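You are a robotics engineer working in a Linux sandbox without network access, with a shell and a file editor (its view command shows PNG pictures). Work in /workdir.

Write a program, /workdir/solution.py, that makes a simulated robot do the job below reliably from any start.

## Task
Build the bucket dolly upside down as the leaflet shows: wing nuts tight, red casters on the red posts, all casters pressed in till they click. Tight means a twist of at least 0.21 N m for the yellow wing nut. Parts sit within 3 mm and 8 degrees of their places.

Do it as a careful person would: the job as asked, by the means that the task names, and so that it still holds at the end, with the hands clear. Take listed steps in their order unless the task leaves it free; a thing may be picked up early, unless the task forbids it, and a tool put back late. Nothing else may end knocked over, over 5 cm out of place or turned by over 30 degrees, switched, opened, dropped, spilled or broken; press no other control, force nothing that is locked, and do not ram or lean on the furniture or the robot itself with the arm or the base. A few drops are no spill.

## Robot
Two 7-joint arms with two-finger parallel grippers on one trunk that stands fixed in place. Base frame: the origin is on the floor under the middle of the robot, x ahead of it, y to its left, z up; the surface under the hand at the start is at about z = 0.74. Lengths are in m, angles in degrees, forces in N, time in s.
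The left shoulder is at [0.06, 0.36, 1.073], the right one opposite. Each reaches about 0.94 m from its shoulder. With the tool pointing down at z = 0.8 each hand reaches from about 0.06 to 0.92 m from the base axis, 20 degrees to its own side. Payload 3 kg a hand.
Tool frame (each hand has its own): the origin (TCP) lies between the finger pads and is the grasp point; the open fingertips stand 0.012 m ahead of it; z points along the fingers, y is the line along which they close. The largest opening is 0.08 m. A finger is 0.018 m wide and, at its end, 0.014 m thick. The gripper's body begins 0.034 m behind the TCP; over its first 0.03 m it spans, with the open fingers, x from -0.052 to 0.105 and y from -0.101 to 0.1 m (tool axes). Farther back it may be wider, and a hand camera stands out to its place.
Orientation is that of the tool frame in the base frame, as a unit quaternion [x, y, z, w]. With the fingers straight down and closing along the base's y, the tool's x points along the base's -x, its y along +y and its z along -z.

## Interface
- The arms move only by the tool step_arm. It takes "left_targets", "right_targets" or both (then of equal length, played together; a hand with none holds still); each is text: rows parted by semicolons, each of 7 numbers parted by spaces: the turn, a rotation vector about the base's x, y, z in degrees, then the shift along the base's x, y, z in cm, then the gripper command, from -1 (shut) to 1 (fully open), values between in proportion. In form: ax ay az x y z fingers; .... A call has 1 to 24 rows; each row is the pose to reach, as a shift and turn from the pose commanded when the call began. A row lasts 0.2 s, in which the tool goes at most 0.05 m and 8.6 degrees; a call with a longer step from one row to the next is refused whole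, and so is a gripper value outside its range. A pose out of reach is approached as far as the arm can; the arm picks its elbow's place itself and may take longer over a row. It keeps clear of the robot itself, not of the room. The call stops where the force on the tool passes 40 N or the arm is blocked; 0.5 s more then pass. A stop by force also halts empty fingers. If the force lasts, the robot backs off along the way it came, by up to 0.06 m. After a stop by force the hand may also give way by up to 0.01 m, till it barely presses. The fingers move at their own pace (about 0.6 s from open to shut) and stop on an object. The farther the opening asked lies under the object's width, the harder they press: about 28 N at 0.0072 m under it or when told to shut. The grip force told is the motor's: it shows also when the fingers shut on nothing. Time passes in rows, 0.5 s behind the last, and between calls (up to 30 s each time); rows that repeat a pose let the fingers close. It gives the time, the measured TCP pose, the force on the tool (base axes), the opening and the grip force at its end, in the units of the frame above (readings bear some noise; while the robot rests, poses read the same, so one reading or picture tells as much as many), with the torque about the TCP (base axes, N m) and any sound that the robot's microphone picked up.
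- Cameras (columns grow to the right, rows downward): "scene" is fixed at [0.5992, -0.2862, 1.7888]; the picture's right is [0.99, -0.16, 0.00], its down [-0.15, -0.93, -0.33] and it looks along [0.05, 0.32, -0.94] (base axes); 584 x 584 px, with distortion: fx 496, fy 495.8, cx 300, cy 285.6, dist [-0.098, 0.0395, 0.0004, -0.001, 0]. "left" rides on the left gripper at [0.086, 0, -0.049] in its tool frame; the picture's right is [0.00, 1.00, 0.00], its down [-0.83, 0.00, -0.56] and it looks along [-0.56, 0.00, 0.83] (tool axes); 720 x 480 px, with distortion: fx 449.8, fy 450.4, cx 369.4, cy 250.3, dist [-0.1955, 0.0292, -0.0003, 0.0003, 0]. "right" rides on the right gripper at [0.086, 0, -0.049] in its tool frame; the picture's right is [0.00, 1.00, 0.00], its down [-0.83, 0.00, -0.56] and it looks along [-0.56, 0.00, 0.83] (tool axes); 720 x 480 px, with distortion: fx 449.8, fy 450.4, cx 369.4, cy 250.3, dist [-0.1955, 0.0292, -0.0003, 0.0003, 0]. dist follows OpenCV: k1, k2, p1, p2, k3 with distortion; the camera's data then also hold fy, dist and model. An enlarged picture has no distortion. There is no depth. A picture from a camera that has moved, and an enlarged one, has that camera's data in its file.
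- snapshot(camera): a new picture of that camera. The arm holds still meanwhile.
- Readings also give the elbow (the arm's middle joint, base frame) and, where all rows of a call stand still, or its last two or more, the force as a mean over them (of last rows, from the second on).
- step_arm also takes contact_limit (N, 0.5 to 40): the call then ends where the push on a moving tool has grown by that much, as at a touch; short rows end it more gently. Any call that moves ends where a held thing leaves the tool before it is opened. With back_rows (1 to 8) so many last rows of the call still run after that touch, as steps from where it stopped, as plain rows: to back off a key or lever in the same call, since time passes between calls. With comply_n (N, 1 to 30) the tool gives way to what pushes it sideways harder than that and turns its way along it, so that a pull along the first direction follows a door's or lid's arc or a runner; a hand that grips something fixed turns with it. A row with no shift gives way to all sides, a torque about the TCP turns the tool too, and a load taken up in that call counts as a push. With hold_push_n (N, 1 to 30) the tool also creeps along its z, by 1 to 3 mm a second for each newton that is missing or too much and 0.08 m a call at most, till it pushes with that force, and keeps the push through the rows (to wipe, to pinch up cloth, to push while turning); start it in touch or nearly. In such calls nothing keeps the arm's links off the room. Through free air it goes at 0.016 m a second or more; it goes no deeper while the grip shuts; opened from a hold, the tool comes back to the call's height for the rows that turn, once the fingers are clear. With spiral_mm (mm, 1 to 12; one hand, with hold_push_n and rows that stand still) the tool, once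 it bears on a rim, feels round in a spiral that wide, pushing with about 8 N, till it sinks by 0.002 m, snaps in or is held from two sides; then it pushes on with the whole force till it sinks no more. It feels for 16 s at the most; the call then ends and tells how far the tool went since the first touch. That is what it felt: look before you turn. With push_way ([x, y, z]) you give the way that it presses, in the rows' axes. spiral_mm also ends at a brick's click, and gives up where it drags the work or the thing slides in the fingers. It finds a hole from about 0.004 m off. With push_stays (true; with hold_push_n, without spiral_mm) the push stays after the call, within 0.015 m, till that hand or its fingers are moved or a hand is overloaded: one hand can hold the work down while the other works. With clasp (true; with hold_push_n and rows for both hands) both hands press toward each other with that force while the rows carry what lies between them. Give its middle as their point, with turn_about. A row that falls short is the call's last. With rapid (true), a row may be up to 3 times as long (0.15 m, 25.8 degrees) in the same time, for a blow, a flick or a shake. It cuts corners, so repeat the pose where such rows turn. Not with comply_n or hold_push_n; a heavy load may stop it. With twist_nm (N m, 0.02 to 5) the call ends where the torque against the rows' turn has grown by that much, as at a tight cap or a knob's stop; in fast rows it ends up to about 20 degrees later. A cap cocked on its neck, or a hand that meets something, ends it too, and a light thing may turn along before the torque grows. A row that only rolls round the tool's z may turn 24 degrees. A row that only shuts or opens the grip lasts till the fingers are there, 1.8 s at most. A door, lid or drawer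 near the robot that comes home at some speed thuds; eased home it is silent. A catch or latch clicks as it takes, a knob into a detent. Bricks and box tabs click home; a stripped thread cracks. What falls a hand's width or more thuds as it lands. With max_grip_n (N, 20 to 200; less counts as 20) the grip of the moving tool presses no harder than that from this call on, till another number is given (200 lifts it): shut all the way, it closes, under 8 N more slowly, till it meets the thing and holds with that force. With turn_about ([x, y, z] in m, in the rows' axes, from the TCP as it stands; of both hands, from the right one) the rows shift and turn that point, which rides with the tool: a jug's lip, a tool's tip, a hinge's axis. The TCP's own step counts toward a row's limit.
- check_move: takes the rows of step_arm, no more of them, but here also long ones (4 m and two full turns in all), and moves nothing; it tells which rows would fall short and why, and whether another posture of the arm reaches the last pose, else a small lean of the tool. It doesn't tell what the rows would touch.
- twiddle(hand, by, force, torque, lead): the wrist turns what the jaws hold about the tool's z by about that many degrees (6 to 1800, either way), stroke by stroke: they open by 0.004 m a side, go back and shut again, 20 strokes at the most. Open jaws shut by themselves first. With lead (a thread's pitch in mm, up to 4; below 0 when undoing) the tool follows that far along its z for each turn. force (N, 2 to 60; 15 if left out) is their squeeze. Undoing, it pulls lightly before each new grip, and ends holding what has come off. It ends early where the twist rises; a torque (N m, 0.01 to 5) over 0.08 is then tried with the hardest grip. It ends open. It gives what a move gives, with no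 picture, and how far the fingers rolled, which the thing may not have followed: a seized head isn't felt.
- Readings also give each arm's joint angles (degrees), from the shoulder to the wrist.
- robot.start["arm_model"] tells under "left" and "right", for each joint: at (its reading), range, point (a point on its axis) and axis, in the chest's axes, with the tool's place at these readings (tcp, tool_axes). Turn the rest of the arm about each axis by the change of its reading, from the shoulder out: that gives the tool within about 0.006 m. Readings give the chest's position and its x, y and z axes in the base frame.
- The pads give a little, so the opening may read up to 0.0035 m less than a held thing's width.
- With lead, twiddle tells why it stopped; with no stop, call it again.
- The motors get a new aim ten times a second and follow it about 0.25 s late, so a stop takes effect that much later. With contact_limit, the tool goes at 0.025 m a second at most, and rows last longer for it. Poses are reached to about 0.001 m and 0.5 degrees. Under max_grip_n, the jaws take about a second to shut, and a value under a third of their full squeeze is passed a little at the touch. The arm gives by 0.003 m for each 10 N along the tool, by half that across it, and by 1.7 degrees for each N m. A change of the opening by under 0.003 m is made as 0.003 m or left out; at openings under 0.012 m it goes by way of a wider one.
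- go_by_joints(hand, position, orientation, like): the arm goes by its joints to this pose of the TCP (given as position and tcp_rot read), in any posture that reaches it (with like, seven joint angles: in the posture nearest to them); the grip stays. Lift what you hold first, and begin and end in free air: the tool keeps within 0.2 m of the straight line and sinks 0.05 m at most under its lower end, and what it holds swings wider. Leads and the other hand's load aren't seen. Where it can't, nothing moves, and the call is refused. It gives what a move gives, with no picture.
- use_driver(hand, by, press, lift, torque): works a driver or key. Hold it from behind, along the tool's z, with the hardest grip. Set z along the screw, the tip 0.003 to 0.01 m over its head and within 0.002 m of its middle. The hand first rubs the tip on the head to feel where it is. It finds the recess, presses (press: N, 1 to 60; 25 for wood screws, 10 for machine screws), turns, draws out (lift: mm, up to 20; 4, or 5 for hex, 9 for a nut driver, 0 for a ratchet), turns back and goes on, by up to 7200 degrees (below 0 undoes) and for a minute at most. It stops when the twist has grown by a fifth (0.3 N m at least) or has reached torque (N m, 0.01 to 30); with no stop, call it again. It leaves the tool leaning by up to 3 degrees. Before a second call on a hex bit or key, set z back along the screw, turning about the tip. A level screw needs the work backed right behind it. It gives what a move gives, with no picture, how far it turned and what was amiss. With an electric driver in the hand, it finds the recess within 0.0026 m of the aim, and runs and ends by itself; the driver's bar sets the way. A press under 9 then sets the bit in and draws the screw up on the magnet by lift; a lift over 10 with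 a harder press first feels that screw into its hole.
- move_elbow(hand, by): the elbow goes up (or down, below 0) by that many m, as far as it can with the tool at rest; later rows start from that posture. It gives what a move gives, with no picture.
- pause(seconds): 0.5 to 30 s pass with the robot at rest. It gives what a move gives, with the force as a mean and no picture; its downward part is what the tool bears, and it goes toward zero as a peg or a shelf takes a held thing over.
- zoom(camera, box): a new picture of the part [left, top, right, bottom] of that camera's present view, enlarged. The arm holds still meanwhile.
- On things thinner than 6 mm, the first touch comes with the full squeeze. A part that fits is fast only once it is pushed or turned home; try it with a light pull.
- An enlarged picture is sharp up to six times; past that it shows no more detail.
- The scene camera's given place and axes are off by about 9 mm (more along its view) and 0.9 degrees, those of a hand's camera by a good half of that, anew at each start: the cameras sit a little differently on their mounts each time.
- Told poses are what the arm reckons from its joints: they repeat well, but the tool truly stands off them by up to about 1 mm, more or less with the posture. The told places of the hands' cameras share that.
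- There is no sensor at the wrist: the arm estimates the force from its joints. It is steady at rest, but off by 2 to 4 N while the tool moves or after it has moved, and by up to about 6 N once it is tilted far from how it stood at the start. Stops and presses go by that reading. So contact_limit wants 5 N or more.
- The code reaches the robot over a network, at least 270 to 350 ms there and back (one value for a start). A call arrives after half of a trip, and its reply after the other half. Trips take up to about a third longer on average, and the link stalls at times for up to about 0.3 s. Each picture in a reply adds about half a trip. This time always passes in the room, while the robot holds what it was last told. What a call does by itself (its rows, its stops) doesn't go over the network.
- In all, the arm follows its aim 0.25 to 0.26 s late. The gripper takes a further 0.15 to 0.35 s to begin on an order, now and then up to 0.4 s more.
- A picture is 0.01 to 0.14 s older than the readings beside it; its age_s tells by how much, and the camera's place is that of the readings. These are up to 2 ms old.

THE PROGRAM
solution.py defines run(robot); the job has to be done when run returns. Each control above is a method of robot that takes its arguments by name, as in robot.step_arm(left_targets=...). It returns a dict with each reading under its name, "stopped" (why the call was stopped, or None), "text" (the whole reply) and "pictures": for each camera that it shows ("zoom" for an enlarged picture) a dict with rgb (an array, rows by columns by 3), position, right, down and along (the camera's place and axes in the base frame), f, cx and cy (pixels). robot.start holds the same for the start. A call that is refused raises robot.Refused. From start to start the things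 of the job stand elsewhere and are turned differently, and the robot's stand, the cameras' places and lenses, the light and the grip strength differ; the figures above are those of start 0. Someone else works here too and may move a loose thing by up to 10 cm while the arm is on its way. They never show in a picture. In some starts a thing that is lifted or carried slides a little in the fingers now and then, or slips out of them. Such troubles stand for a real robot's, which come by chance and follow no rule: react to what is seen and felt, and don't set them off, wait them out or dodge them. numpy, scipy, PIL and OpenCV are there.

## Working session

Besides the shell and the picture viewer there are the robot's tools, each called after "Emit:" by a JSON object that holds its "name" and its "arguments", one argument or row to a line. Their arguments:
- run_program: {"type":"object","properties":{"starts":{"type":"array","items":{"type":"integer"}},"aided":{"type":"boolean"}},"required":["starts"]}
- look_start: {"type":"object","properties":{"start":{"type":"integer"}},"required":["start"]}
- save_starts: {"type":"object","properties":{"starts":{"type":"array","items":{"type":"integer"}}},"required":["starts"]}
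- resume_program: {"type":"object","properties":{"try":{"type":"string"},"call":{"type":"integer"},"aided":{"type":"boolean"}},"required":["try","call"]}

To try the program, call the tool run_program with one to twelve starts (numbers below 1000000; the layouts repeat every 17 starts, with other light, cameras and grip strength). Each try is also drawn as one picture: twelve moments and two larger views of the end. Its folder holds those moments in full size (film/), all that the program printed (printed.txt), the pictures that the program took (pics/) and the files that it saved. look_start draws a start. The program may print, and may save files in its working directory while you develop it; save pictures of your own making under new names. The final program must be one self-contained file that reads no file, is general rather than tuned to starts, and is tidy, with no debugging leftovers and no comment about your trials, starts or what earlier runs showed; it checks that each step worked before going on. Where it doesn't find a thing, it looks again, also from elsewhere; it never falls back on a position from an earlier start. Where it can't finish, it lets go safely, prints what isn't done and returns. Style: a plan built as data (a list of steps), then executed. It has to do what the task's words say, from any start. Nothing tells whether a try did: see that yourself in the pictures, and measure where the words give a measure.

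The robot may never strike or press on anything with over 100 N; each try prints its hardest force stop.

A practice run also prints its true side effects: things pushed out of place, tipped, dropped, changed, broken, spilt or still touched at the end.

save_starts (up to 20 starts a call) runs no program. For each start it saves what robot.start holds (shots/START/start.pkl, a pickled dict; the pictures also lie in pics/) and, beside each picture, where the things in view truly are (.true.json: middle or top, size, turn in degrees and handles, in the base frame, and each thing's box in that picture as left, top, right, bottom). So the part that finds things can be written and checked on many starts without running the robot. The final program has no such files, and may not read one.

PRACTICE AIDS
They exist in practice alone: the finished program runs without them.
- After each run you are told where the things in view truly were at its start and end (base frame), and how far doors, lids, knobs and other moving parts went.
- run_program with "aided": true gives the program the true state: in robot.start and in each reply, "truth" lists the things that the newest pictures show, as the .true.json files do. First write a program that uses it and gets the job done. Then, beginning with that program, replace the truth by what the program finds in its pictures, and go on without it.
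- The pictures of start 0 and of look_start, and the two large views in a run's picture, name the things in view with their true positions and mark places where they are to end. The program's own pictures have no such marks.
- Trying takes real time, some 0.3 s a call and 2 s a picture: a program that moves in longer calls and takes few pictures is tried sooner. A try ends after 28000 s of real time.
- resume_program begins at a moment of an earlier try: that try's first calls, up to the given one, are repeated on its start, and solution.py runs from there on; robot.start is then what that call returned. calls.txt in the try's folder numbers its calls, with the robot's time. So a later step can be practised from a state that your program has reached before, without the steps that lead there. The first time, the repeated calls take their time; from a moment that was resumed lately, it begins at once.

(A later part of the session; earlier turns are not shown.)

```bash
cd /workdir; cat src/h_*.py
```

```text
# ---------------------------------------------------------------- what is on the table

WORK_MIDDLE = np.array([0.75, 0.0, TABLE])
ON_TABLE = [(np.eye(3), 360)]
SEEN, SURE = 0.42, 0.62

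Scan = namedtuple("Scan", "view centre span hand")


class Thing:
    def __init__(self, kind, at):
        self.kind, self.shape, self.at = kind, SHAPES[kind], at
        self.misses = 0

    @property
    def core(self):
        return apply(self.at, self.shape.core)

    def floor_under(self, point):
        """The height of this thing's core solid if the point lies over it, else of the table."""
        solid = self.shape.solids[0]
        local = np.r_[apply(inverse(self.at), point)[:2], self.shape.core[2]]
        return TABLE + solid.rings[..., 2].max() * np.all(solid.normals @ local < solid.offsets)

    def stamp(self, heights):
        """Raises a map of heights to this thing's top."""
        for solid in self.shape.solids:
            corners = apply(self.at, solid.rings.reshape(-1, 3))
            (x0, y0), (x1, y1) = ROOM.cells(corners.min(axis=0)), ROOM.cells(corners.max(axis=0))
            cells = np.dstack(np.mgrid[x0:x1 + 1, y0:y1 + 1]) * ROOM.step + ROOM.low
            normals = solid.normals @ self.at[:3, :3].T
            rise = np.where(np.abs(normals[:, 2]) < 1e-6, 1e-6, normals[:, 2])
            z = (solid.offsets + normals @ self.at[:3, 3] - cells @ normals[:, :2].T) / rise
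            top, bottom = z[..., rise > 0].min(axis=2), z[..., rise < 0].max(axis=2)
            patch = heights[x0:x1 + 1, y0:y1 + 1]
            np.maximum(patch, np.where(top > bottom, top, 0), out=patch)

    def outline(self, view):
        """The cells of the table that the thing covers in the picture."""
        mask = np.zeros(ROOM.size, np.uint8)
        for solid in self.shape.solids:
            x, y = ROOM.cells(on_plane(apply(self.at, solid.rings.reshape(-1, 3)), view.eye, TABLE))
            cv2.fillConvexPoly(mask, cv2.convexHull(np.int32(np.c_[y, x])), 1)
        return mask


class Seated(Thing):
    """A part that goes where the base goes."""

    def __init__(self, kind, at, base):
        self.base = base
        super().__init__(kind, at)

    @property
    def at(self):
        return self.base.at @ self.on_base

    @at.setter
    def at(self, at):
        self.on_base = inverse(self.base.at) @ at


def distance_inside(mask):
    return cv2.distanceTransform(np.uint8(mask), cv2.DIST_L2, 5) * ROOM.step


def slid_to(at, point, eye, height):
    """The pose moved along the line of sight till that point of it has the height."""
    return shift(*(on_plane(point, eye, height) - point)) @ at


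def doubt_of(at):
    return spread((1, 1, 15), (6, 6, 0.7)) if tilt(at) < 6 else spread(12, (8, 8, 5))


def find_base(view, centre, span, like=np.eye(4)):
    """The base's pose in a picture, told apart from its turned likenesses by the red posts, else by a former pose."""
    shape, anywhere = SHAPES["base"], np.ones(ROOM.size, np.uint8)
    view.blockers = []
    found = [fit(shape, at, [view], (10, 8, 6, 4, 3, 3), UPRIGHT)
             for at in candidates(view, shape, ON_TABLE, TABLE, centre, span, anywhere, anywhere, 3)]
    at = max(found, key=lambda p: likeness(shape, p, view), default=None)
    if at is None or likeness(shape, at, view) < 0.3:
        return None
    rim = np.array([15 * MM * toward(angle) + height * Z for angle in ANY_TURN for height in (0.045, 0.055, POST_TOP)])

    def evidence(turned):
        pixels = view.pixels(np.vstack([apply(turned @ post, rim) for post, colour in zip(POSTS, POST_COLOURS) if colour == "red"]))
        red = nearest(view.colours, pixels)[:, COLOURS.index("red")]
        return np.mean((red - 0.15) * view.inside(pixels)) - turn_between(turned, like) / 3600

    return max((at @ spin(Z, 72 * k) for k in range(5)), key=evidence)


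def share_in_sight(thing, view):
    """How much of the thing lies in the picture with no blocker before it."""
    points = apply(thing.at, sight_of(thing.shape, thing.at, view).face)
    ahead = (points - view.eye) @ view.place[:3, 2] > 0.03
    return float(np.mean(ahead & view.inside(view.pixels(points)) & view.shows(points)))


def overlap(a, b):
    return any(np.mean(one.shape.depth(apply(inverse(one.at) @ other.at, evenly(other.shape.points, 80))) > -MM) > 0.2
               or length(one.core - other.core) < 0.012 for one, other in ((a, b), (b, a)))


class World:
    def __init__(self):
        self.base = None
        self.trays, self.loose, self.phantoms = [], [], []
        self.built = {}
        self.table = self.bulky = self.ground = None

    def parts(self):
        return self.loose + list(self.built.values())

    def things(self):
        return [self.base] + self.trays + self.parts()

    def missing(self, kind):
        return KINDS[kind].count - sum(part.kind == kind for part in self.parts())

    def open_seats(self, kind):
        return [seat for seat in SEATS if seat.kind == kind and seat not in self.built
                and (seat not in BENEATH or BENEATH[seat] in self.built)]

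    def forget(self, part):
        if part in self.loose:
            self.loose.remove(part)
        for seat in [seat for seat, seated in self.built.items() if seated is part]:
            del self.built[seat]

    def floor_at(self, point):
        return max(thing.floor_under(point) for thing in [self.base] + self.trays)

    def heights(self, without=()):
        """The height of everything but the given things, cell by cell."""
        heights = self.ground.copy()
        for thing in self.things():
            if thing not in without:
                thing.stamp(heights)
        return heights

    def holders(self):
        """The cups and fitted sockets that take a caster's stem, with the thing that each is on."""
        cups = [(seat, tray) for tray in self.trays if tray.kind == "caster tray" for seat in CUP_SEATS]
        return cups + [(seat, self.base) for seat in self.open_seats("red caster") + self.open_seats("grey caster")]

    def block_view(self, view, point, radius, hand=()):
        """Tells the view what may hide a thing of that radius at the point; the thing itself doesn't."""
        view.blockers = list(hand)
        for thing in self.things():
            away = thing.core - point
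            aside = length(np.cross(away, unit(view.eye - point)))
            if length(away) > 3 * MM and aside < radius + 1.3 * thing.shape.radius:
                view.blockers.append((thing.shape, thing.at))

    def map_table(self, view):
        """Finds the table top by the colour round the base; tells which of its cells show something else."""
        points = ROOM.points(TABLE)
        pixels = view.pixels(points)
        r, g, b = np.log(sample(view.smooth, pixels) + 10).transpose(2, 0, 1)
        tint = np.dstack([r - g, b - g])
        away = np.linalg.norm(points - self.base.at[:3, 3], axis=2)
        ring = tint[(away > 0.13) & (away < 0.2) & (nearest(view.colours, pixels).max(axis=2) < 0.5)]
        bare = (np.abs(tint - np.median(ring, axis=0)) < (0.1, 0.12)).all(axis=2) & view.inside(pixels)
        bare = cv2.morphologyEx(np.uint8(bare), cv2.MORPH_OPEN, ROOM.disc(6 * MM))
        labels = ndimage.label(bare | (cv2.dilate(self.base.outline(view), ROOM.disc(0.02)) & (away < 0.125)))[0]
        sizes = np.bincount(labels.ravel()) * ROOM.step ** 2
        near = np.unique(labels[(away < 0.3) & (labels > 0)])
        top = np.isin(labels, near[sizes[near] > 0.01])
        self.table = np.zeros(ROOM.size, np.uint8)
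        cv2.fillConvexPoly(self.table, cv2.convexHull(cv2.findNonZero(np.uint8(top))), 1)
        return self.table & ~bare & 1

    def map_ground(self, view, covered):
        """Gives a height to the bulky things that aren't of the kit, and to all that lies beyond the table."""
        for thing in self.things():
            covered = covered & ~cv2.dilate(thing.outline(view), ROOM.disc(8 * MM)) & 1
        bulky = cv2.dilate(cv2.morphologyEx(covered, cv2.MORPH_OPEN, ROOM.disc(0.035)), ROOM.disc(0.03)) & covered
        paper = nearest(view.colours, view.pixels(ROOM.points(TABLE)))[..., COLOURS.index("white")]
        labels, count = ndimage.label(bulky)
        tops = np.r_[0, np.where(ndimage.mean(paper, labels, range(1, count + 1)) > 0.25, 0.35, 0.07)]
        near_side = np.maximum.accumulate(self.table[::-1], axis=0)[::-1]
        beyond = np.clip(1.6 * (distance_inside(1 - near_side) - 0.05), 0, 0.2)
        self.bulky = bulky
        self.ground = np.float32(TABLE + beyond + np.minimum(0.01 + 3 * distance_inside(bulky), tops[labels]))

    def settle_tray(self, tray, view, reaches):
        """Fits the tray whichever way round suits the picture; tells how well."""
        starts = [tray.at @ shift(*5 * MM * way) for way in (0 * X, X, -X, Y, -Y)] + [tray.at @ spin(Z, 180)]
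        options = [fit(tray.shape, at, [view], reaches, spread((0.02, 0.02, 3), (8, 8, 0.3))) for at in starts]
        qualities = [match_quality(tray.shape, at, view, 1.0) - 0.015 * (k > 0) for k, at in enumerate(options)]
        if max(qualities) > 0.3:
            tray.at = options[int(np.argmax(qualities))]
        return max(qualities)

    def find_trays(self, view):
        self.trays = []
        inner = distance_inside(self.table) > 0.03
        for kind in ("socket tray", "caster tray"):
            view.blockers = []
            trays = [Thing(kind, at) for at in candidates(view, SHAPES[kind], [(np.eye(3), 180)], TABLE, WORK_MIDDLE, 0.6,
                                                          inner, self.table, 2)]
            qualities = [self.settle_tray(tray, view, (6, 4, 3, 3)) for tray in trays]
            if max(qualities, default=0) > 0.3:
                self.trays.append(trays[int(np.argmax(qualities))])

    def map_room(self, view):
        """Maps the table, the trays and what else stands there; tells which cells of the table are covered."""
        covered = self.map_table(view)
        self.find_trays(view)
        self.map_ground(view, covered)
        return covered

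    def settle(self, kind, at, view, hand=()):
        """A part's rough pose, set on what bears it and fitted to the picture; and how well it fits."""
        shape = SHAPES[kind]
        core = apply(at, shape.core)
        if tilt(at) < 6 and kind.endswith("caster"):
            stands = [anchor.at @ seat.at @ shift(z=seat.rests_at) for seat, anchor in self.holders()]
            options = [(slid_to(at, at[:3, 3], view.eye, stand[2, 3]), stand) for stand in stands]
            at = next((p for p, stand in options if length(p[:3, 3] - stand[:3, 3]) < 0.012), at)
        else:
            above = core[2] - apply(at, shape.corners)[:, 2].min()
            at = slid_to(at, core, view.eye, self.floor_at(core) + above)
        self.block_view(view, apply(at, shape.core), shape.radius, hand)
        view.blockers = [(s, p) for s, p in view.blockers if s is not shape or length(apply(p, s.core) - core) > 0.012]
        at = fit(shape, at, [view], COARSE, doubt_of(at))
        return likeness(shape, at, view), at

    def sightings(self, kind, scan, wanted, rests):
        """What may be parts of a kind that aren't known yet, each with how well it fits the picture."""
        shape = SHAPES[kind]
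        free = cv2.erode(self.table, ROOM.disc(4 * MM)) & ~cv2.erode(self.bulky, ROOM.disc(0.03)) & 1
        for part in self.parts():
            free &= ~cv2.erode(part.outline(scan.view), ROOM.disc(2 * MM))
        rough = candidates(scan.view, shape, rests, scan.centre[2], scan.centre, scan.span, free, self.table,
                           3 + wanted * (2 if len(rests) == 1 else 5))
        return [(quality, Thing(kind, at)) for quality, at in (self.settle(kind, at, scan.view, scan.hand) for at in rough)]

    def distinct(self, sightings, least):
        """The best sightings that overlap neither each other nor a known part; those once disproved count for less."""
        def credit(sighting):
            return sighting[0] - 0.2 * sum(length(sighting[1].core - ghost.core) < 0.01 and ghost.kind == sighting[1].kind
                                           for ghost in self.phantoms)
        chosen = []
        for sighting in sorted(sightings, key=credit, reverse=True):
            if credit(sighting) > least and not any(overlap(sighting[1], other) for other in self.parts() + chosen):
                chosen.append(sighting[1])
        return chosen

    def seek(self, kind, scans, wanted, found=(), enough=SURE):
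        """Adds up to so many parts of a kind from the scans, trying their usual ways to lie before the rare ones."""
        found = list(found)
        for (rests, doubt), scan in itertools.product(((KINDS[kind].rests, 0), (KINDS[kind].tumbled, 0.08)), scans):
            if len(self.distinct(found, enough)) < wanted:
                found += [(quality - doubt, part) for quality, part in self.sightings(kind, scan, wanted, rests)]
        added = self.distinct(found, SEEN)[:wanted]
        self.loose += added
        return added

    def look_in_seat(self, seat, view, hand=()):
        """Notes a part in an open seat if the picture shows one there, whichever way it is turned."""
        shape, home = SHAPES[seat.kind], self.base.at @ seat.at
        self.block_view(view, apply(home, shape.core), shape.radius, hand)
        starts = [home @ shift(z=height) @ spin(Z, angle) for angle in seat.turns for height in {0, seat.rests_at}]
        starts = sorted(starts, key=lambda at: -match_quality(shape, at, view, 1.5))[:3]
        quality, at = max(((likeness(shape, at, view), at) for at in
                           (fit(shape, at, [view], COARSE[3:], spread((1, 1, 15), 1)) for at in starts)), key=lambda pair: pair[0])
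        if quality > SEEN and self.sits(seat, at):
            self.built[seat] = Seated(seat.kind, at, self.base)

    def refit(self, thing, view, hand=()):
        """Fits a known thing anew to a close picture; tells how well it shows there."""
        self.block_view(view, thing.core, thing.shape.radius, hand)
        if thing in self.trays:
            return self.settle_tray(thing, view, (4, 3, 2, 1.5))
        doubt = spread((0.02, 0.02, 2), (5, 5, 1)) if thing is self.base else doubt_of(thing.at)
        attempts = [(0, FINE, doubt, 0), (0, COARSE, doubt, 0)] + [(0, COARSE, spread(12, 8), 0.06)] * (thing is not self.base)
        attempts += [(angle, COARSE, doubt, 0.03) for angle in ((-1.5, 1.5, -3.5, 3.5) if thing is self.base else (-20, 20, -40, 40))]
        quality, best = 0.0, thing.at
        for k, (angle, reaches, doubt, handicap) in enumerate(attempts):
            if k < 2 or quality < 0.76:
                at = fit(thing.shape, pose(turn(Z, angle) @ thing.at[:3, :3], thing.at[:3, 3]), [view], reaches, doubt)
                quality, best = max((quality, best), (likeness(thing.shape, at, view) - handicap, at), key=lambda pair: pair[0])
        if quality > SEEN:
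            thing.at = best
        return quality

    def pin_base(self, seat, view, hand):
        """Shifts the base to where the socket under a caster's seat shows in a close picture; tells whether it shows."""
        if seat not in CASTER_SEATS:
            return False
        shape, home = SHAPES["socket"], self.base.at @ BENEATH[seat].at
        self.block_view(view, apply(home, shape.core), shape.radius, hand)
        at = fit(shape, home, [view], COARSE, spread(0.02, (3, 3, 1)))
        if likeness(shape, at, view) < SURE:
            return False
        self.base.at = shift(*(at - home)[:3, 3]) @ self.base.at
        return True

    def in_sight(self, thing, view, hand=()):
        self.block_view(view, thing.core, thing.shape.radius, hand)
        return share_in_sight(thing, view)

    def review(self, view, hand):
        """Fits anew all that a close picture shows well; tells how well each fits."""
        view.blockers = list(hand)
        shown = [thing for thing in [self.base] + self.trays + self.loose
                 if share_in_sight(thing, view) > (0.7 if thing in self.loose else 0.1 if thing is self.base else 0.3)]
        return {thing: self.refit(thing, view, hand) for thing in shown}

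    def sits(self, seat, at):
        """Whether a part at this pose is in the seat, pressed or screwed home or not yet."""
        local = inverse(self.base.at @ seat.at) @ at
        askew = min(abs(wrapped(heading(local[:3, 0]) - angle)) for angle in seat.turns) if seat in BRACE_SEATS else 0
        return (length(local[:2, 3]) < 3.2 * MM and -2 * MM < local[2, 3] < seat.rests_at + 2.2 * MM
                and tilt(local) < (15 if seat in NUT_SEATS else 6) and askew < 5)
```

```bash
cd /workdir; cat src/i_*.py
```

```text
# ---------------------------------------------------------------- choosing grasps, places and ways

def box_points(xs, ys, zs):
    return np.array(list(itertools.product(xs, ys, zs)), float) * MM


def carried(tools, points):
    """Points given in the tool's frame, for each of many tool poses."""
    return points @ tools[:, :3, :3].transpose(0, 2, 1) + tools[:, None, :3, 3]


def ramp(value, fine, bad):
    return np.clip((value - fine) / (bad - fine), 0, 1)


STAND_OFF, HOVER, FINGER_SLACK = 70 * MM, 18 * MM, 4.5 * MM
BODY = np.vstack([box_points((-22, 0, 22), range(-102, 103, 12), [-34]), box_points((-52, -40), (-18, -6, 6, 18), (-44, -56)),
                  box_points((72, 85, 98, 112), (-17, -6, 6, 17), [-40])])
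UPPER_BODY = np.vstack([box_points((-28, 28), range(-96, 97, 24), (-66, -100)), box_points([-48], (-12, 12), (-70, -90)),
                        box_points((52, 80, 105), (-12, 12), [-75]), box_points((-38, 0, 38), (-38, 0, 38), (-125, -160)),
                        box_points((-20, 20), (75, 100), [-130])])
BALL = 56 * MM * np.vstack([sphere_points(44)[19:], -Z])
ELBOW_SWIVELS = np.radians((-45, 0, 45))
ONE_FINGER = np.vstack([box_points((-9, -3, 3, 9), (0.5, 6, 12, 18.5), [12])]
                       + [box_points((-9, 0, 9), (0.5, 10, thick), [z]) for z, thick in ((0, 20), (-12, 25), (-24, 31))])
FINGERS = np.vstack([ONE_FINGER, ONE_FINGER * (1, -1, 1)])
RELAY_COST, MAKESHIFT_COST, DEAD_END, GOOD_ENOUGH = 3.0, 11.0, 40.0, 8.0

Pick = namedtuple("Pick", "cost arm thing tool opening width within firm", defaults=[None, None, True])


class Place(namedtuple("Place", "cost target tool")):
    """A target, with the tool's pose for the held part to end there."""

    @property
    def hover(self):
        return shift(z=self.target.seat.mouth + HOVER) @ self.tool


@dataclass
class Target:
    """Where a part may go: its pose on the thing that bears the seat, or in the room."""
    seat: Seat
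    anchor: Thing
    within: np.ndarray

    @property
    def at(self):
        return self.within if self.anchor is None else self.anchor.at @ self.within


@dataclass
class Load:
    """A part in a hand, with its pose in the tool's frame."""
    arm: Arm
    kind: str
    within: np.ndarray
    width: float
    firm: bool = True
    fumbles: int = 0


@functools.cache
def firm_grasps(kind):
    """The kind's grasps in which the fingers meet only the faces meant; those that hide a caster's stem cost more."""
    shape, kept = SHAPES[kind], []
    for grasp in KINDS[kind].grasps:
        u, v, w = apply(inverse(grasp.at), shape.points).T
        if np.abs(v[(np.abs(u) < 11 * MM) & (w < 13.5 * MM)]).max() < grasp.width / 2 + MM:
            eye = (grasp.at @ CAMERA_IN_TOOL)[:3, 3]
            blind = kind.endswith("caster") and shape.hides(np.array([6 * MM * unit(eye * (1, 1, 0)) - 0.02 * Z]), eye).any()
            kept.append(grasp._replace(cost=grasp.cost + 0.8 * blind))
    return kept


class Relief:
    """The height of everything, widened by three margins."""

    def __init__(self, heights):
        self.tight, self.wide, self.broad = (cv2.dilate(heights, ROOM.disc(radius * MM)) for radius in (2, 6, 14))

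    @staticmethod
    def above(heights, points):
        return (points[..., 2] - heights[ROOM.cells(points)]).min(axis=-1)

    def finger_room(self, tools, widths):
        """The room under the fingers, a little wider open than the widths, with the least and with a good margin."""
        points = carried(tools, FINGERS + np.sign(FINGERS) * Y * np.reshape(widths, (-1, 1, 1)) / 2)
        return self.above(self.tight, points), self.above(self.wide, points)

    def body_room(self, arm, tools):
        """The room under the gripper's body, its camera and the links of the wrist, wherever the elbow may stand."""
        links = [tools[:, :3, 3] - WRIST_TO_TOOL * tools[:, :3, 2]]
        for wrist, forearm, hinge, *_ in (arm.posture(tools, swivel) for swivel in ELBOW_SWIVELS):
            links += [wrist, wrist + 0.076 * hinge, wrist + 0.06 * hinge - 0.13 * forearm]
        balls = (np.stack(links, axis=1)[:, :, None] + BALL).reshape(len(tools), len(links) * len(BALL), 3)
        return np.min([self.above(self.wide, carried(tools, BODY)), self.above(self.broad, carried(tools, UPPER_BODY)),
                       self.above(self.broad, balls) - 3 * MM], axis=0)


class Planner:
    def __init__(self, world, arms):
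        self.world, self.arms = world, arms
        self.failures, self.latest, self.outlooks = [], None, {}

    def strain(self, arm, relief, tools, widths, spare=0):
        """What it costs to work at these tool poses: infinite where the arm doesn't reach or the hand doesn't fit."""
        shape = tools.shape[:-2]
        tools, widths = tools.reshape(-1, 4, 4), np.broadcast_to(widths, shape).ravel()
        cost = np.full(len(tools), np.inf)
        lean = np.degrees(np.arccos(np.clip(-tools[:, 2, 2], -1, 1)))
        usable = np.flatnonzero((lean < 62) & (np.linalg.norm(tools[:, :2, 3] - arm.shoulder[:2], axis=1) < 0.95))
        for index in np.array_split(usable, 1 + len(usable) // 8000):
            index = index[arm.reaches(tools[index], spare)]
            index = index[arm.reaches(tools[index] @ shift(z=-STAND_OFF), spare) & arm.reaches(shift(z=0.045) @ tools[index], spare)]
            tight, wide = relief.finger_room(tools[index], widths[index])
            index, tight, wide = (values[tight > MM] for values in (index, tight, wide))
            body = np.minimum(relief.body_room(arm, tools[index]), relief.body_room(arm, tools[index] @ shift(z=-STAND_OFF)))
            posture = arm.posture(tools[index])
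            cost[index] = (np.where(body > 2 * MM, ramp(body, 15 * MM, 2 * MM), np.inf) + (lean[index] / 30) ** 2
                           + 1.5 * ramp(wide, 0, -8 * MM) + 0.7 * ramp(tight, 3.5 * MM, MM)
                           + ramp(posture.slack, 15 * MM, 3 * MM) + ramp(posture.slack, 3 * MM, 0) + ramp(posture.bend, 22, 10)
                           + ramp(np.abs(posture.twist), 125, TWIST_RANGE) + np.abs(posture.twist) / 400)
        for failed_arm, failed in self.failures:
            alike = np.sum(tools[:, :3, :3] * failed[:3, :3], axis=(1, 2)) > 2.85
            cost += 2.5 * (failed_arm is arm) * alike * (np.linalg.norm(tools[:, :3, 3] - failed[:3, 3], axis=1) < 0.025)
        return cost.reshape(shape)

    @staticmethod
    def way_cost(arm, tools):
        """A small cost for getting to these poses, so that a choice once made is kept."""
        far = np.linalg.norm(tools[..., :3, 3] - arm.pose[:3, 3], axis=-1)
        turned = np.sum(tools[..., :3, :3] * arm.pose[:3, :3], axis=(-2, -1))
        return 0.6 * ramp(far, 0.1, 0.6) + 0.6 * ramp(turned, 2.99, 2.93) + 0.6 * ramp(far, 0.075, 0.1)

    def free_spots(self, relief):
        """Flat places on the table, the roomiest first; none near the base while it may yet be moved."""
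        world = self.world
        low = cv2.erode(relief.tight, ROOM.disc(0.012))
        flat = (relief.broad - low < 1.5 * MM) & (distance_inside(world.table) > 0.04) & (world.bulky == 0)
        points = ROOM.points(TABLE)[::5, ::5].reshape(-1, 3)
        points = points[flat[ROOM.cells(points)] & (np.linalg.norm(points - world.base.core, axis=1) < 0.55)]
        points = points[[self.remoteness(point) < 0.81 for point in points]]
        points[:, 2] = [world.floor_at(point) for point in points]
        cells = ROOM.cells(points)
        room = distance_inside(flat)[cells].clip(0, 0.04) + distance_inside(relief.tight < TABLE + 0.02)[cells].clip(0, 0.12) / 2
        lane = 0.0 if all(seat in world.built for seat in NUT_SEATS) else 0.24
        usable = (np.abs(relief.tight[cells] - points[:, 2]) < 3 * MM) & (np.abs(points - world.base.core)[:, 1] >= lane)
        spots = []
        for k in np.argsort(-room):
            if usable[k] and all(length(points[k] - spot) > 0.065 for spot in spots):
                spots.append(points[k])
        return spots

    def relays(self, kind, relief, rests, floor=OPEN_FLOOR):
        """Where a part may be set down on its way, to be taken anew."""
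        shape, targets = SHAPES[kind], []
        outline = evenly(shape.points, 120)
        for (k, spot), rest in itertools.product(enumerate(self.free_spots(relief)), rests):
            for yaw in ANY_TURN[:1] if kind == "socket" and rest[2, 2] > 0.99 else ANY_TURN[k % 2::2]:
                at = pose(turn(Z, yaw) @ rest)
                at[:3, 3] = spot - apply(at, shape.middle) * (1, 1, 0) - apply(at, shape.corners)[:, 2].min() * Z
                if relief.wide[ROOM.cells(apply(at, outline))].max() < spot[2] + 2.5 * MM:
                    targets.append(Target(floor, None, at))
        if kind.endswith("caster"):
            targets += [Target(seat, anchor, seat.at @ spin(Z, angle))
                        for seat, anchor in self.world.holders() for angle in seat.turns
                        if seat.kind != kind and self.vacant(anchor.at @ seat.at)]
        return targets

    @staticmethod
    def rests_for(kind, upturned):
        return KINDS[kind].set_down if upturned or kind.endswith("caster") else KINDS[kind].set_down[:1]

    def remoteness(self, point):
        return min(length((point - arm.shoulder)[:2]) for arm in self.arms)

    def vacant(self, at):
        """Whether no loose part is in or over the mouth of a seat."""
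        around = at[:3, 3] + np.array([radius * MM * toward(angle) for radius in (0, 10, 20) for angle in ANY_TURN[::2]])
        return not any(thing.shape.hides(apply(inverse(thing.at), around - 2 * MM * Z), apply(inverse(thing.at), around + Z)).any()
                       for thing in self.world.loose)

    def seat_value(self, seat):
        """Far casters come first, while the hand has room."""
        return 6 * (seat in CASTER_SEATS) * (0.9 - self.remoteness(apply(self.world.base.at, seat.at[:3, 3])))

    def outlook(self, kind, rests, held=False):
        """The targets for a kind of part, the cost that remains at each, and the least cost in all for each arm and grasp."""
        key = kind, np.array(rests).tobytes(), held
        if key not in self.outlooks:
            relays = self.relays(kind, Relief(self.world.heights()), rests) if rests else []
            relief = Relief(self.world.heights([part for part in self.world.loose if part.kind == kind and not held]))
            self.outlooks[key] = self.weigh_targets(kind, relief, relays)
        return self.outlooks[key]

    def weigh_targets(self, kind, relief, relays):
        base = self.world.base
        finals = [Target(seat, base, seat.at @ spin(Z, angle)) for seat in SEATS for angle in seat.turns
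                  if seat.kind == kind and seat not in self.world.built]
        targets = finals + relays
        values = np.array([self.seat_value(final.seat) for final in finals] + [DEAD_END] * len(relays))
        if not targets:
            return targets, values, {arm: np.inf for arm in self.arms}
        tools, widths, own = self.tools_for(kind, [shift(z=t.seat.let_go_at) @ t.at for t in targets], firm_grasps(kind))
        costs = {arm: self.strain(arm, relief, tools, widths).min(axis=1) for arm in self.arms}
        extra = np.array([RELAY_COST + (t.anchor is base) for t in relays])
        for _ in range(4):
            onward = {arm: (costs[arm] + values[:, None]).min(axis=0) for arm in self.arms}
            again = np.min([(costs[arm] + own + onward[arm]).min(axis=1) for arm in self.arms], axis=0)
            values[len(finals):] = np.minimum(again[len(finals):] + extra, DEAD_END)
        return targets, values, onward

    @staticmethod
    def tools_for(kind, poses, grasps):
        """Tool poses by pose, symmetry and grasp; and each grasp's width and own cost."""
        turns = np.array([spin(Z, angle) for angle in KINDS[kind].symmetries])
        at, widths, own = (np.array(column) for column in zip(*grasps))
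        return np.array(poses)[:, None, None] @ turns[:, None] @ at, widths, own

    def buried(self, thing):
        """Whether another loose part lies over this one."""
        points = apply(thing.at, evenly(thing.shape.points, 100))
        return any(other.shape.hides(apply(inverse(other.at), points), apply(inverse(other.at), points + Z), -MM).sum() > 3
                   for other in self.world.loose if other is not thing)

    def cheapest(self, arm, thing, relief, tools, widths, costs, spare=0):
        """The best of many tool poses on a thing: its cost, and its index into the flattened poses."""
        cost = (self.strain(arm, relief, tools, widths, spare) + self.way_cost(arm, tools) + costs + 3 * thing.misses).ravel()
        return cost.min(), cost.argmin()

    def firm_pick(self, arm, thing, relief, onward):
        tools, widths, own = self.tools_for(thing.kind, [thing.at], firm_grasps(thing.kind))
        cost, k = self.cheapest(arm, thing, relief, tools, widths, own + onward + 4 * self.buried(thing))
        tool, width = tools.reshape(-1, 4, 4)[k], widths[k % len(widths)]
        return Pick(cost, arm, thing, tool, width + 2 * FINGER_SLACK, width, inverse(tool) @ thing.at)

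    @staticmethod
    @functools.cache
    def set_down_costs(kind):
        """For each makeshift grasp, how hard it is to lay the part on a bare table with it."""
        _, shut, _, widths, _ = makeshift_grasps(kind)
        costs = [np.full(len(shut), 5.0)]
        for rest in KINDS[kind].set_down:
            up = rest[2] @ shut[:, :3]
            fingers = (up[:, :3] @ FINGERS.T).min(axis=1) - np.abs(up[:, 1]) * widths / 2
            room = np.minimum(fingers, (up[:, :3] @ BODY[::2].T).min(axis=1) - 3 * MM) + up[:, 3] - (SHAPES[kind].corners @ rest[2]).min()
            costs.append(np.where(room > 0, (np.degrees(np.arccos(np.clip(-up[:, 2], -1, 1))) / 30) ** 2, np.inf))
        return np.min(costs, axis=0)

    def makeshift_pick(self, arm, thing, relief, onward):
        tools, shut, extents, widths, own = makeshift_grasps(thing.kind)
        extents, own = np.maximum(extents - 3 * MM, 4 * MM), own + self.set_down_costs(thing.kind)
        cost, k = self.cheapest(arm, thing, relief, thing.at @ tools, extents, own + onward + 4 * self.buried(thing), -2)
        return Pick(cost + MAKESHIFT_COST, arm, thing, thing.at @ tools[k], extents[k] + 2 * FINGER_SLACK, widths[k],
                    inverse(shut[k]), firm=False)

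    def choose_pick(self, things):
        """The part, arm and grasp with which a seat is filled most easily."""
        around, kinds = {thing: Relief(self.world.heights([thing])) for thing in things}, {thing.kind for thing in things}
        for with_relays in (False, True):
            upturned = any(tilt(thing.at) > 100 for thing in things)
            onward = {kind: self.outlook(kind, self.rests_for(kind, upturned) if with_relays else [])[2] for kind in kinds}
            picks = [self.firm_pick(arm, thing, around[thing], onward[thing.kind][arm]) for thing in things for arm in self.arms]
            if min(pick.cost for pick in picks) < GOOD_ENOUGH:
                break
        if min(pick.cost for pick in picks) > MAKESHIFT_COST + 3:
            picks += [self.makeshift_pick(arm, thing, around[thing], min(np.min(cost) for cost in onward[thing.kind].values()))
                      for thing in things for arm in self.arms]
        return self.feasible(picks, f"no grasp brings the {things[0].kind} to its seat")

    def can_pick(self, things):
        try:
            return bool(things and self.choose_pick(things))
        except Trouble:
            return False

    def best_place(self, load, relief, targets, values):
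        if not targets:
            return Place(np.inf, None, None)
        tools = self.tools_for(load.kind, [t.at for t in targets], [Grasp(inverse(load.within), load.width, 0)])[0][:, :, 0]
        lifted = np.array([shift(z=t.seat.let_go_at) for t in targets])[:, None] @ tools
        cost = self.strain(load.arm, relief, lifted, load.width) + np.reshape(values, (-1, 1)) + self.way_cost(load.arm, tools)
        if not load.firm:
            cost += 12 * np.linalg.norm(tools[..., :3, 3] - load.arm.pose[:3, 3], axis=-1)
        k = np.unravel_index(cost.argmin(), cost.shape)
        return Place(cost[k], targets[k[0]], tools[k])

    def choose_place(self, load, finish):
        """Where the held part goes next (to its seat only with finish), and the tool's pose for the part to end there."""
        world, relief = self.world, Relief(self.world.heights())
        seats = [seat for seat in world.open_seats(load.kind) if finish and self.vacant(world.base.at @ seat.at)]
        rests = self.rests_for(load.kind, angle_between(load.within[:3, 2], -Z) > 60)
        for relay_rests, limit in (([], GOOD_ENOUGH), (rests, np.inf)):
            targets, values, _ = self.outlook(load.kind, relay_rests, held=True)
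            barred = [t.seat.kind == load.kind and t.seat not in seats for t in targets]
            place = self.best_place(load, relief, targets, np.where(barred, np.inf, values))
            if place.cost < limit:
                return place
        targets = self.relays(load.kind, relief, [(load.arm.pose @ load.within)[:3, :3]], LAST_RESORT)
        targets = [target for target in targets if target.anchor is None]
        places = [self.best_place(load, relief, targets, [10 * self.remoteness(t.at[:3, 3]) for t in targets])]
        return self.feasible(places, f"no place takes the {load.kind} as it is held")

    def lowest(self, load, place):
        """How far above its end the part is when it comes to rest or the fingers run out of room."""
        seat = place.target.seat
        heights = np.arange(seat.rests_at + 0.5 * MM, seat.let_go_at, MM)
        tools = np.array([shift(z=height) @ place.tool for height in heights])
        return min(heights[Relief(self.world.heights()).finger_room(tools, load.width)[0] > MM], default=seat.let_go_at)

    def choose_handle(self, move):
        """The arm and the grasp on a post with which to draw the base along."""
        base = self.world.base
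        relief = Relief(self.world.heights([base, *(self.world.built.get(seat) for seat in SOCKET_SEATS)]))
        tools, width = base.at @ np.array([grasp.at for grasp in POST_GRASPS]), POST_GRASPS[0].width
        lever = np.linalg.norm(np.cross(tools[:, :3, 3] - base.core, unit(move))[:, 2:], axis=1)
        pushing = (tools[:, :3, 3] - base.core) @ move < 0
        picks = []
        for arm in self.arms:
            costs = 20 * lever + 3 * pushing + np.where(arm.reaches(shift(*move) @ tools, 2), 0, np.inf)
            cost, k = self.cheapest(arm, base, relief, tools, width, costs)
            picks.append(Pick(cost, arm, base, tools[k], width + 3 * FINGER_SLACK, width))
        return self.feasible(picks, "no post is within reach")

    def choose_touch(self, caster):
        """The arm and the pose at which its shut fingertips bear on top of a caster's wheel."""
        relief, top, picks = Relief(self.world.heights([caster])), apply(caster.at, WHEEL) + 0.025 * Z, []
        rotations = [turn(Z, yaw) @ turn(Y, lean) @ DOWN for yaw in ANY_TURN for lean in either_way(0, 8, 16, 24, 32, 40)]
        tools = np.array([pose(r, top - r @ (-9 * MM * np.sign(round(r[2, 0], 3)), 0, 12 * MM)) for r in rotations])
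        for arm in self.arms:
            cost, k = self.cheapest(arm, caster, relief, tools, 0.0, 0.0)
            picks.append(Pick(cost, arm, caster, tools[k], 0.0))
        return self.feasible(picks, "the caster is out of reach")

    @staticmethod
    def feasible(choices, complaint):
        best = min(choices, key=lambda choice: choice.cost)
        if best.cost >= DEAD_END:
            raise Trouble(complaint)
        return best

    def turning_room(self, nut, point, opening):
        """The arm that can turn farthest with its upright tool at the point over a nut, and its lowest and highest yaw."""
        relief, ranges = Relief(self.world.heights([nut])), []
        for arm in self.arms:
            yaws = heading(point - arm.shoulder) + TWIST_MIDDLE * arm.side + np.arange(-150, 151, 10)
            tools = np.array([pose(pointing(yaw), point) for yaw in yaws])
            labels, count = ndimage.label(np.isfinite(self.strain(arm, relief, tools, opening - 2 * FINGER_SLACK)))
            for run in (yaws[labels == k + 1] for k in range(count)):
                ranges.append((np.ptp(run) + 100 * arm.posture(tools[0]).slack - 30 * self.way_cost(arm, tools).min(), arm, run))
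        if not ranges or np.ptp(max(ranges, key=lambda entry: entry[0])[2]) < 190:
            raise Trouble("no hand has room to turn the nut")
        _, arm, run = max(ranges, key=lambda entry: entry[0])
        return arm, run[0], run[-1]

    def route(self, arm, goal, width, load):
        """Rows that lead over everything to the goal, as low as may be; None if the joints allow no way."""
        relief = Relief(self.world.heights())
        for height in min(arm.pose[2, 3], goal[2, 3]) + np.arange(0, 0.31, 0.025):
            start, end = arm.raised(arm.pose, height), arm.raised(goal, height)
            for way in arm.swings(start, end):
                tools = np.array([blend(a, b, share) for a, b in zip(way, way[1:]) for share in (0, 1 / 3, 2 / 3)] + [end])
                rooms = [relief.finger_room(tools, width)[1], relief.body_room(arm, tools)]
                if load is not None:
                    rooms.append(relief.above(relief.wide, carried(tools @ load.within, evenly(SHAPES[load.kind].points, 80))))
                if np.min(rooms) > 13 * MM:
                    up = [] if start is arm.pose else straight(arm.pose, start) + [start]
                    return up + list(way[1:]) + ([] if end is goal else [end] + straight(end, goal))
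        return None

    def base_shift(self):
        """How to move the base so that its studs and posts are within easy reach, clear of all else."""
        world, base = self.world, self.world.base
        others = cv2.dilate(world.heights([base, *world.built.values()]), ROOM.disc(6 * MM))
        outline = apply(base.at, base.shape.points)
        on_table = distance_inside(world.table)

        def shortfall(move):
            def far(seats):
                points = np.array([apply(base.at, seat.at[:3, 3]) + move for seat in seats])
                return np.min([np.linalg.norm(points[:, :2] - arm.shoulder[:2], axis=1) for arm in self.arms], axis=0)
            return 10 * np.sum((far(NUT_SEATS) - 0.775).clip(0)) + np.sum((far(CASTER_SEATS) - 0.785).clip(0)) + 0.15 * length(move)

        def clear(move):
            way = outline + np.linspace(0, 1, 16)[1:, None, None] * move
            grazed = (others[ROOM.cells(way)] > way[..., 2] + 2 * MM).sum(axis=1)
            at_first = (others[ROOM.cells(outline)] > outline[:, 2] + 2 * MM).sum()
            return grazed.max() <= at_first and on_table[ROOM.cells(base.core + move)] > 0.125

        moves = sorted(box_points(range(0, -201, -5), range(-60, 61, 10), [0]), key=shortfall)
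        best = next((move for move in moves if not move.any() or clear(move)))
        return best if shortfall(best) < shortfall(np.zeros(3)) - 0.012 else None
```

```bash
cd /workdir; sed -n 1,290p src/j_*.py
```

```text
# ---------------------------------------------------------------- the steps of the job

CALIBRATION = (12, 12, 10, 8, 6, 5, 4, 4, 3, 3, 2, 2, 1.5, 1.5)
CALIBRATION_VIEWS = ((80, (0, 0)), (0, (0, -25)), (-60, (10, 10)), (-130, (0, 0)))
FAR = 0.835
PITCH, NUT_HOLD, NUT_OPENING, NUT_CLEAR = MM, 19.5 * MM, 38 * MM, 16 * MM
STILL = (np.zeros(3), np.zeros(3), 0.0)


class Job:
    def __init__(self, robot):
        self.robot = robot
        self.arms = [Arm(robot, "left"), Arm(robot, "right")]
        self.scene = Camera("scene", spread(0.02, 0.1))
        self.world = World()
        self.planner = Planner(self.world, self.arms)
        self.load = None
        self.done = set()

    # ------------------------------------------------------------ getting about

    def travel(self, arm, goal, opening=None):
        """Takes one hand over everything to the goal, with the other arm out of the way."""
        for other in self.arms:
            if other is not arm and goal is not arm.parking:
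                self.park(other)
        load = self.load if self.load and self.load.arm is arm else None
        if load is None:
            arm.opening = arm.opening if opening is None else min(opening, WIDEST)
        if self.world.ground is None:
            rows = next((way[1:] for way in arm.swings(arm.pose, goal)), None)
        else:
            rows = self.planner.route(arm, goal, load.width if load else max(arm.opening, arm.width), load)
        if rows is not None:
            arm.follow(rows)
        else:
            arm.go(arm.raised(arm.pose, TABLE + 0.26))
            arm.go_by_joints(arm.raised(goal, TABLE + 0.26))
            arm.go(goal)

    def park(self, arm):
        if not near(arm.pose, arm.parking, 0.02, 10):
            self.travel(arm, arm.parking)
        if arm.parked_joints is None:
            arm.parked_joints = arm.joints
        elif np.abs(arm.joints - arm.parked_joints).max() > 35:
            arm.go_by_joints(arm.parking, arm.parked_joints)

    def hand(self, arm):
        """What the hand itself hides from its camera."""
        held = self.load and self.load.arm is arm
        return arm.fingers() + ([(SHAPES[self.load.kind], arm.pose @ self.load.within)] if held else [])

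    def view_from_above(self, arm, point, distance, twist=0.0, lean=(0.0, 0.0)):
        """A hand's picture of the point, or of the nearest place to it that the arm allows."""
        relief = self.world.ground is not None and Relief(self.world.heights())
        for pull in np.arange(0, 0.35, 0.02):
            aim = point + pull * arm.inward(point)
            bearing = heading(aim - arm.shoulder)
            tool = arm.facing(aim, distance, bearing + twist, turn(Z, bearing)[:2, :2] @ lean)
            if arm.reaches(tool, 4) and tool[0, 3] < 0.8 and (not relief or relief.body_room(arm, tool[None])[0] > 0.04):
                self.travel(arm, tool, WIDEST)
                return arm.look()
        raise Trouble("no place to look from")

    # ------------------------------------------------------------ finding things

    def overview(self, _):
        """Finds the base roughly, and from it the table, the trays and what else stands about."""
        for arm in self.arms:
            self.park(arm)
        view = self.scene.take(self.robot)
        at = find_base(view, WORK_MIDDLE, 0.5)
        if at is not None:
            level = shift(z=TABLE - at[2, 3])
            self.scene.mount, at = inverse(view.told) @ level @ view.place, level @ at
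        for arm in self.arms:
            if at is None:
                at = find_base(self.view_from_above(arm, WORK_MIDDLE + 0.1 * arm.side * Y, 0.42, -45 * arm.side), WORK_MIDDLE, 0.35)
        if at is None:
            raise Trouble("the base isn't in sight")
        self.world.base = Thing("base", at)
        self.world.map_room(view)
        self.done.add("the table")

    def calibrate(self, arms):
        """Learns how a hand's camera truly sits from four views of the base."""
        arm, base = arms[0], self.world.base
        arm.camera.mount = np.eye(4)
        views = [self.view_from_above(arm, base.core, 0.3, twist * arm.side, np.array(lean) * (1, arm.side))
                 for twist, lean in CALIBRATION_VIEWS]
        found = {view: find_base(view, base.at[:3, 3], 0.06, base.at) for view in views}
        views, at = [view for view in views if found[view] is not None], None
        if len(views) > 2:
            at = reconcile(base.shape, [found[view] for view in views], views)
            at = fit(base.shape, at, views, CALIBRATION[2:], UPRIGHT, calibrate=arm.camera)
        if at is None or min(match_quality(base.shape, at, view) for view in views) < 0.35:
            self.done.discard("the table")
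            raise Trouble(f"the {arm.name} camera's views of the base don't agree")
        base.at = at
        self.done.add(arm)

    def scene_scan(self, whole, centre, radius=0.26):
        """An enlarged scene picture of a place on the table."""
        pixels = whole.pixels(centre + radius * np.array([toward(angle) for angle in ANY_TURN]))
        side = int(min(whole.size.min() - 4, np.ptp(pixels, axis=0).max()))
        low = np.clip((pixels.min(axis=0) + pixels.max(axis=0) - side) / 2, 0, whole.size - 1 - side).astype(int)
        return Scan(self.scene.take(self.robot, [*low, *(low + side)]), centre, radius + 0.01, ())

    def calibrate_scene(self, whole, close):
        """Learns how the scene camera truly sits from the base's pose as a hand saw it."""
        base = self.world.base
        seen = find_base(whole, base.at[:3, 3], 0.05, base.at)
        if seen is None or not near(seen, base.at, 0.045, 4):
            self.done -= {"the table", self.arms[-1]}
            raise Trouble("the base isn't where the hand saw it")
        self.scene.mount = inverse(whole.told) @ base.at @ inverse(seen) @ whole.place
        fit(base.shape, base.at, [close], CALIBRATION[3:], FIXED, calibrate=self.scene)
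        self.done.add(self.scene)

    def survey(self, _=None):
        """With the hands out of the way, checks all that is known and looks for the parts that aren't."""
        world, base = self.world, self.world.base
        if self.load:
            self.put(finish=False)
        for arm in self.arms:
            self.park(arm)
        whole = self.scene.take(self.robot)
        if self.scene in self.done and world.refit(base, whole) < SEEN:
            self.move_base(find_base(whole, base.at[:3, 3], 0.3, base.at))
        middle = np.array([WORK_MIDDLE[0], base.core[1], TABLE + 2 * MM])
        scans = [self.scene_scan(whole, middle + y * Y) for y in (0, 0.27, -0.27)]
        if self.scene not in self.done:
            self.calibrate_scene(whole, scans[0].view)
        covered = world.map_room(whole)
        for thing in world.things():
            share, view = max(((world.in_sight(thing, scan.view), scan.view) for scan in scans), key=lambda pair: pair[0])
            if share > 0.5 and world.refit(thing, view) < (SEEN if thing in world.loose else 0.25):
                world.forget(thing)
        for seat in SEATS:
            if world.missing(seat.kind) and seat in world.open_seats(seat.kind):
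                world.look_in_seat(seat, scans[0].view)
        for kind in KINDS:
            tray = next((tray for tray in world.trays if (tray.kind == "caster tray") == kind.endswith("caster")), base)
            world.seek(kind, sorted(scans, key=lambda scan: length(scan.centre - tray.core)), world.missing(kind))
        world.map_ground(whole, covered)
        self.done.add("the parts")
        return whole

    def move_base(self, at):
        if at is None:
            raise Trouble("the base isn't where it was")
        if not near(at, self.world.base.at, 0.02, 10):
            self.done -= {"the base's place"}
        self.world.base.at = at

    def refind_base(self, arm, span):
        base = self.world.base
        self.move_base(find_base(self.view_from_above(arm, base.core, 0.29, -45 * arm.side), base.at[:3, 3], span, base.at))

    def hunt(self, kinds):
        """Looks for a missing part all over the table: from afar, then with the hands."""
        world = self.world
        whole = self.survey()
        spots = [np.array([x, world.base.core[1] + y, TABLE + 2 * MM])
                 for y in (0, 0.25, -0.25, 0.5, -0.5) for x in (0.64, 0.86)]
        spots = [spot for spot in spots if world.table[ROOM.cells(spot)]]

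        def scans():
            yield [self.scene_scan(whole, spot, 0.17) for spot in spots]
            for spot in spots:
                arm = min(self.arms, key=lambda arm: length(spot - arm.shoulder))
                yield [Scan(self.view_from_above(arm, spot, 0.3), spot, 0.2, self.hand(arm))]

        sources = scans()
        while not any(part.kind in kinds for part in world.loose):
            batch = next(sources, None)
            if batch is None:
                raise Trouble(f"no {' or '.join(sorted(kinds))} is in sight")
            for kind in kinds:
                world.seek(kind, batch, world.missing(kind))
        self.planner.outlooks.clear()

    def inspect(self, arm, thing):
        """Looks at a thing from close by; gives it as it is, or the part of its kind that lies about in its place."""
        world, view, hand = self.world, arm.look(), self.hand(arm)
        qualities = world.review(view, hand)
        quality = qualities[thing] if thing in qualities else world.refit(thing, view, hand)
        if thing in world.loose and quality < 0.7:
            world.forget(thing)
            found = world.seek(thing.kind, [Scan(view, np.r_[thing.core[:2], world.floor_at(thing.core)], 0.11, hand)], 1,
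                               [(quality + 0.03, thing)], 0.7)
            if not found:
                world.phantoms.append(thing)
            elif found[0] is not thing:
                self.planner.outlooks.clear()
                found[0].misses, thing, quality = thing.misses, found[0], float(length(found[0].core - thing.core) < 0.025)
        if quality < (SEEN if thing in world.loose else 0.33) or thing not in world.things():
            raise Trouble(f"the {thing.kind} isn't where it was")
        return thing

    def close_in(self, choose):
        """Goes to where a pick begins, looks, and chooses anew till the choice holds; then goes in."""
        seen = None
        for _ in range(6):
            pick = choose()
            arm, stand_off = pick.arm, pick.tool @ shift(z=-STAND_OFF)
            self.planner.latest = arm, pick.tool
            if seen == (arm, pick.thing) and near(arm.pose, stand_off, 0.045, 35):
                arm.opening = min(pick.opening, WIDEST)
                arm.follow(straight(arm.pose, stand_off) + [stand_off] + straight(stand_off, pick.tool @ shift(z=-0.032), 0.02))
                return pick
            self.travel(arm, stand_off, pick.opening)
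            seen = arm, self.inspect(arm, pick.thing)
        raise Trouble("the looks don't settle on a grasp")

    def grasp(self, pick):
        arm = pick.arm
        if arm.feel(pick.tool) > 3 * MM:
            pick.thing.misses += 0.3
            raise Trouble(f"the fingers met something on their way to the {pick.thing.kind}")
        arm.grip(0)
        if not max(pick.width - 5.5 * MM, 1.5 * MM) < arm.width < pick.width + 3.5 * MM:
            pick.thing.misses += 0.3
            raise Trouble(f"the {pick.thing.kind} isn't in the fingers as meant")

    @staticmethod
    def let_go(arm, width):
        arm.grip(max(width + 2 * FINGER_SLACK, 13 * MM))
        back = arm.pose @ shift(z=-STAND_OFF)
        arm.follow(straight(arm.pose, arm.pose @ shift(z=-0.024), 0.012) + straight(arm.pose @ shift(z=-0.024), back, 0.025))

    # ------------------------------------------------------------ moving things

    def draw_near(self, _):
        """Draws the base toward the robot by a post, so that the hands reach all its seats."""
        world, move = self.world, self.planner.base_shift()
        if move is not None:
            pick = self.close_in(lambda: self.planner.choose_handle(move))
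            arm, move = pick.arm, self.planner.base_shift()
            if move is not None:
                self.grasp(pick)
                start = arm.pose
                arm.feel(shift(*move) @ arm.pose, 16)
                world.base.at = arm.pose @ inverse(start) @ world.base.at
                self.let_go(arm, pick.opening - 2 * FINGER_SLACK)
            self.refind_base(arm, 0.06)
        self.done.add("the base's place")

    def fetch(self, wanted):
        def choose():
            parts = [part for part in self.world.loose if wanted(part)]
            if not parts:
                raise Trouble("the part is no longer there")
            return self.planner.choose_pick(parts)

        pick = self.close_in(choose)
        self.grasp(pick)
        self.world.forget(pick.thing)
        self.load = Load(pick.arm, pick.thing.kind, pick.within, pick.arm.width + MM, pick.firm)
        pick.arm.go(shift(z=0.036) @ pick.arm.pose, 0.009)

    def settle_load(self, view):
        """Finds how the part truly lies in the fingers; it may have slid or turned."""
        load, arm = self.load, self.load.arm
        if arm.width < 1.5 * MM:
            raise Trouble(f"the {load.kind} slipped out")
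        shape, expected = SHAPES[load.kind], arm.pose @ load.within
        self.world.block_view(view, apply(expected, shape.core), shape.radius, arm.fingers())
        at = fit_held(shape, expected, arm.pose, view)
        if likeness(shape, at, view) > SEEN:
            load.within = inverse(arm.pose) @ at
        load.width = arm.width + MM

    def hover_over_place(self, finish):
        """Carries the part over its place, and looks at both till they agree with the plan."""
        world, load, arm = self.world, self.load, self.load.arm
        place = self.planner.choose_place(load, finish)
        for _ in range(5):
            target, turned = place.target, inverse(place.target.at) @ place.tool @ load.within
            self.planner.latest = arm, place.tool
            self.travel(arm, place.hover)
            view = arm.look()
            self.settle_load(view)
            quality = world.review(view, self.hand(arm)).get(world.base, 0)
            seen = target.anchor is not world.base or world.pin_base(target.seat, view, self.hand(arm)) or quality > 0.33
            if not seen:
                self.refind_base(arm, 0.15)
            tool = target.at @ turned @ inverse(load.within)
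```

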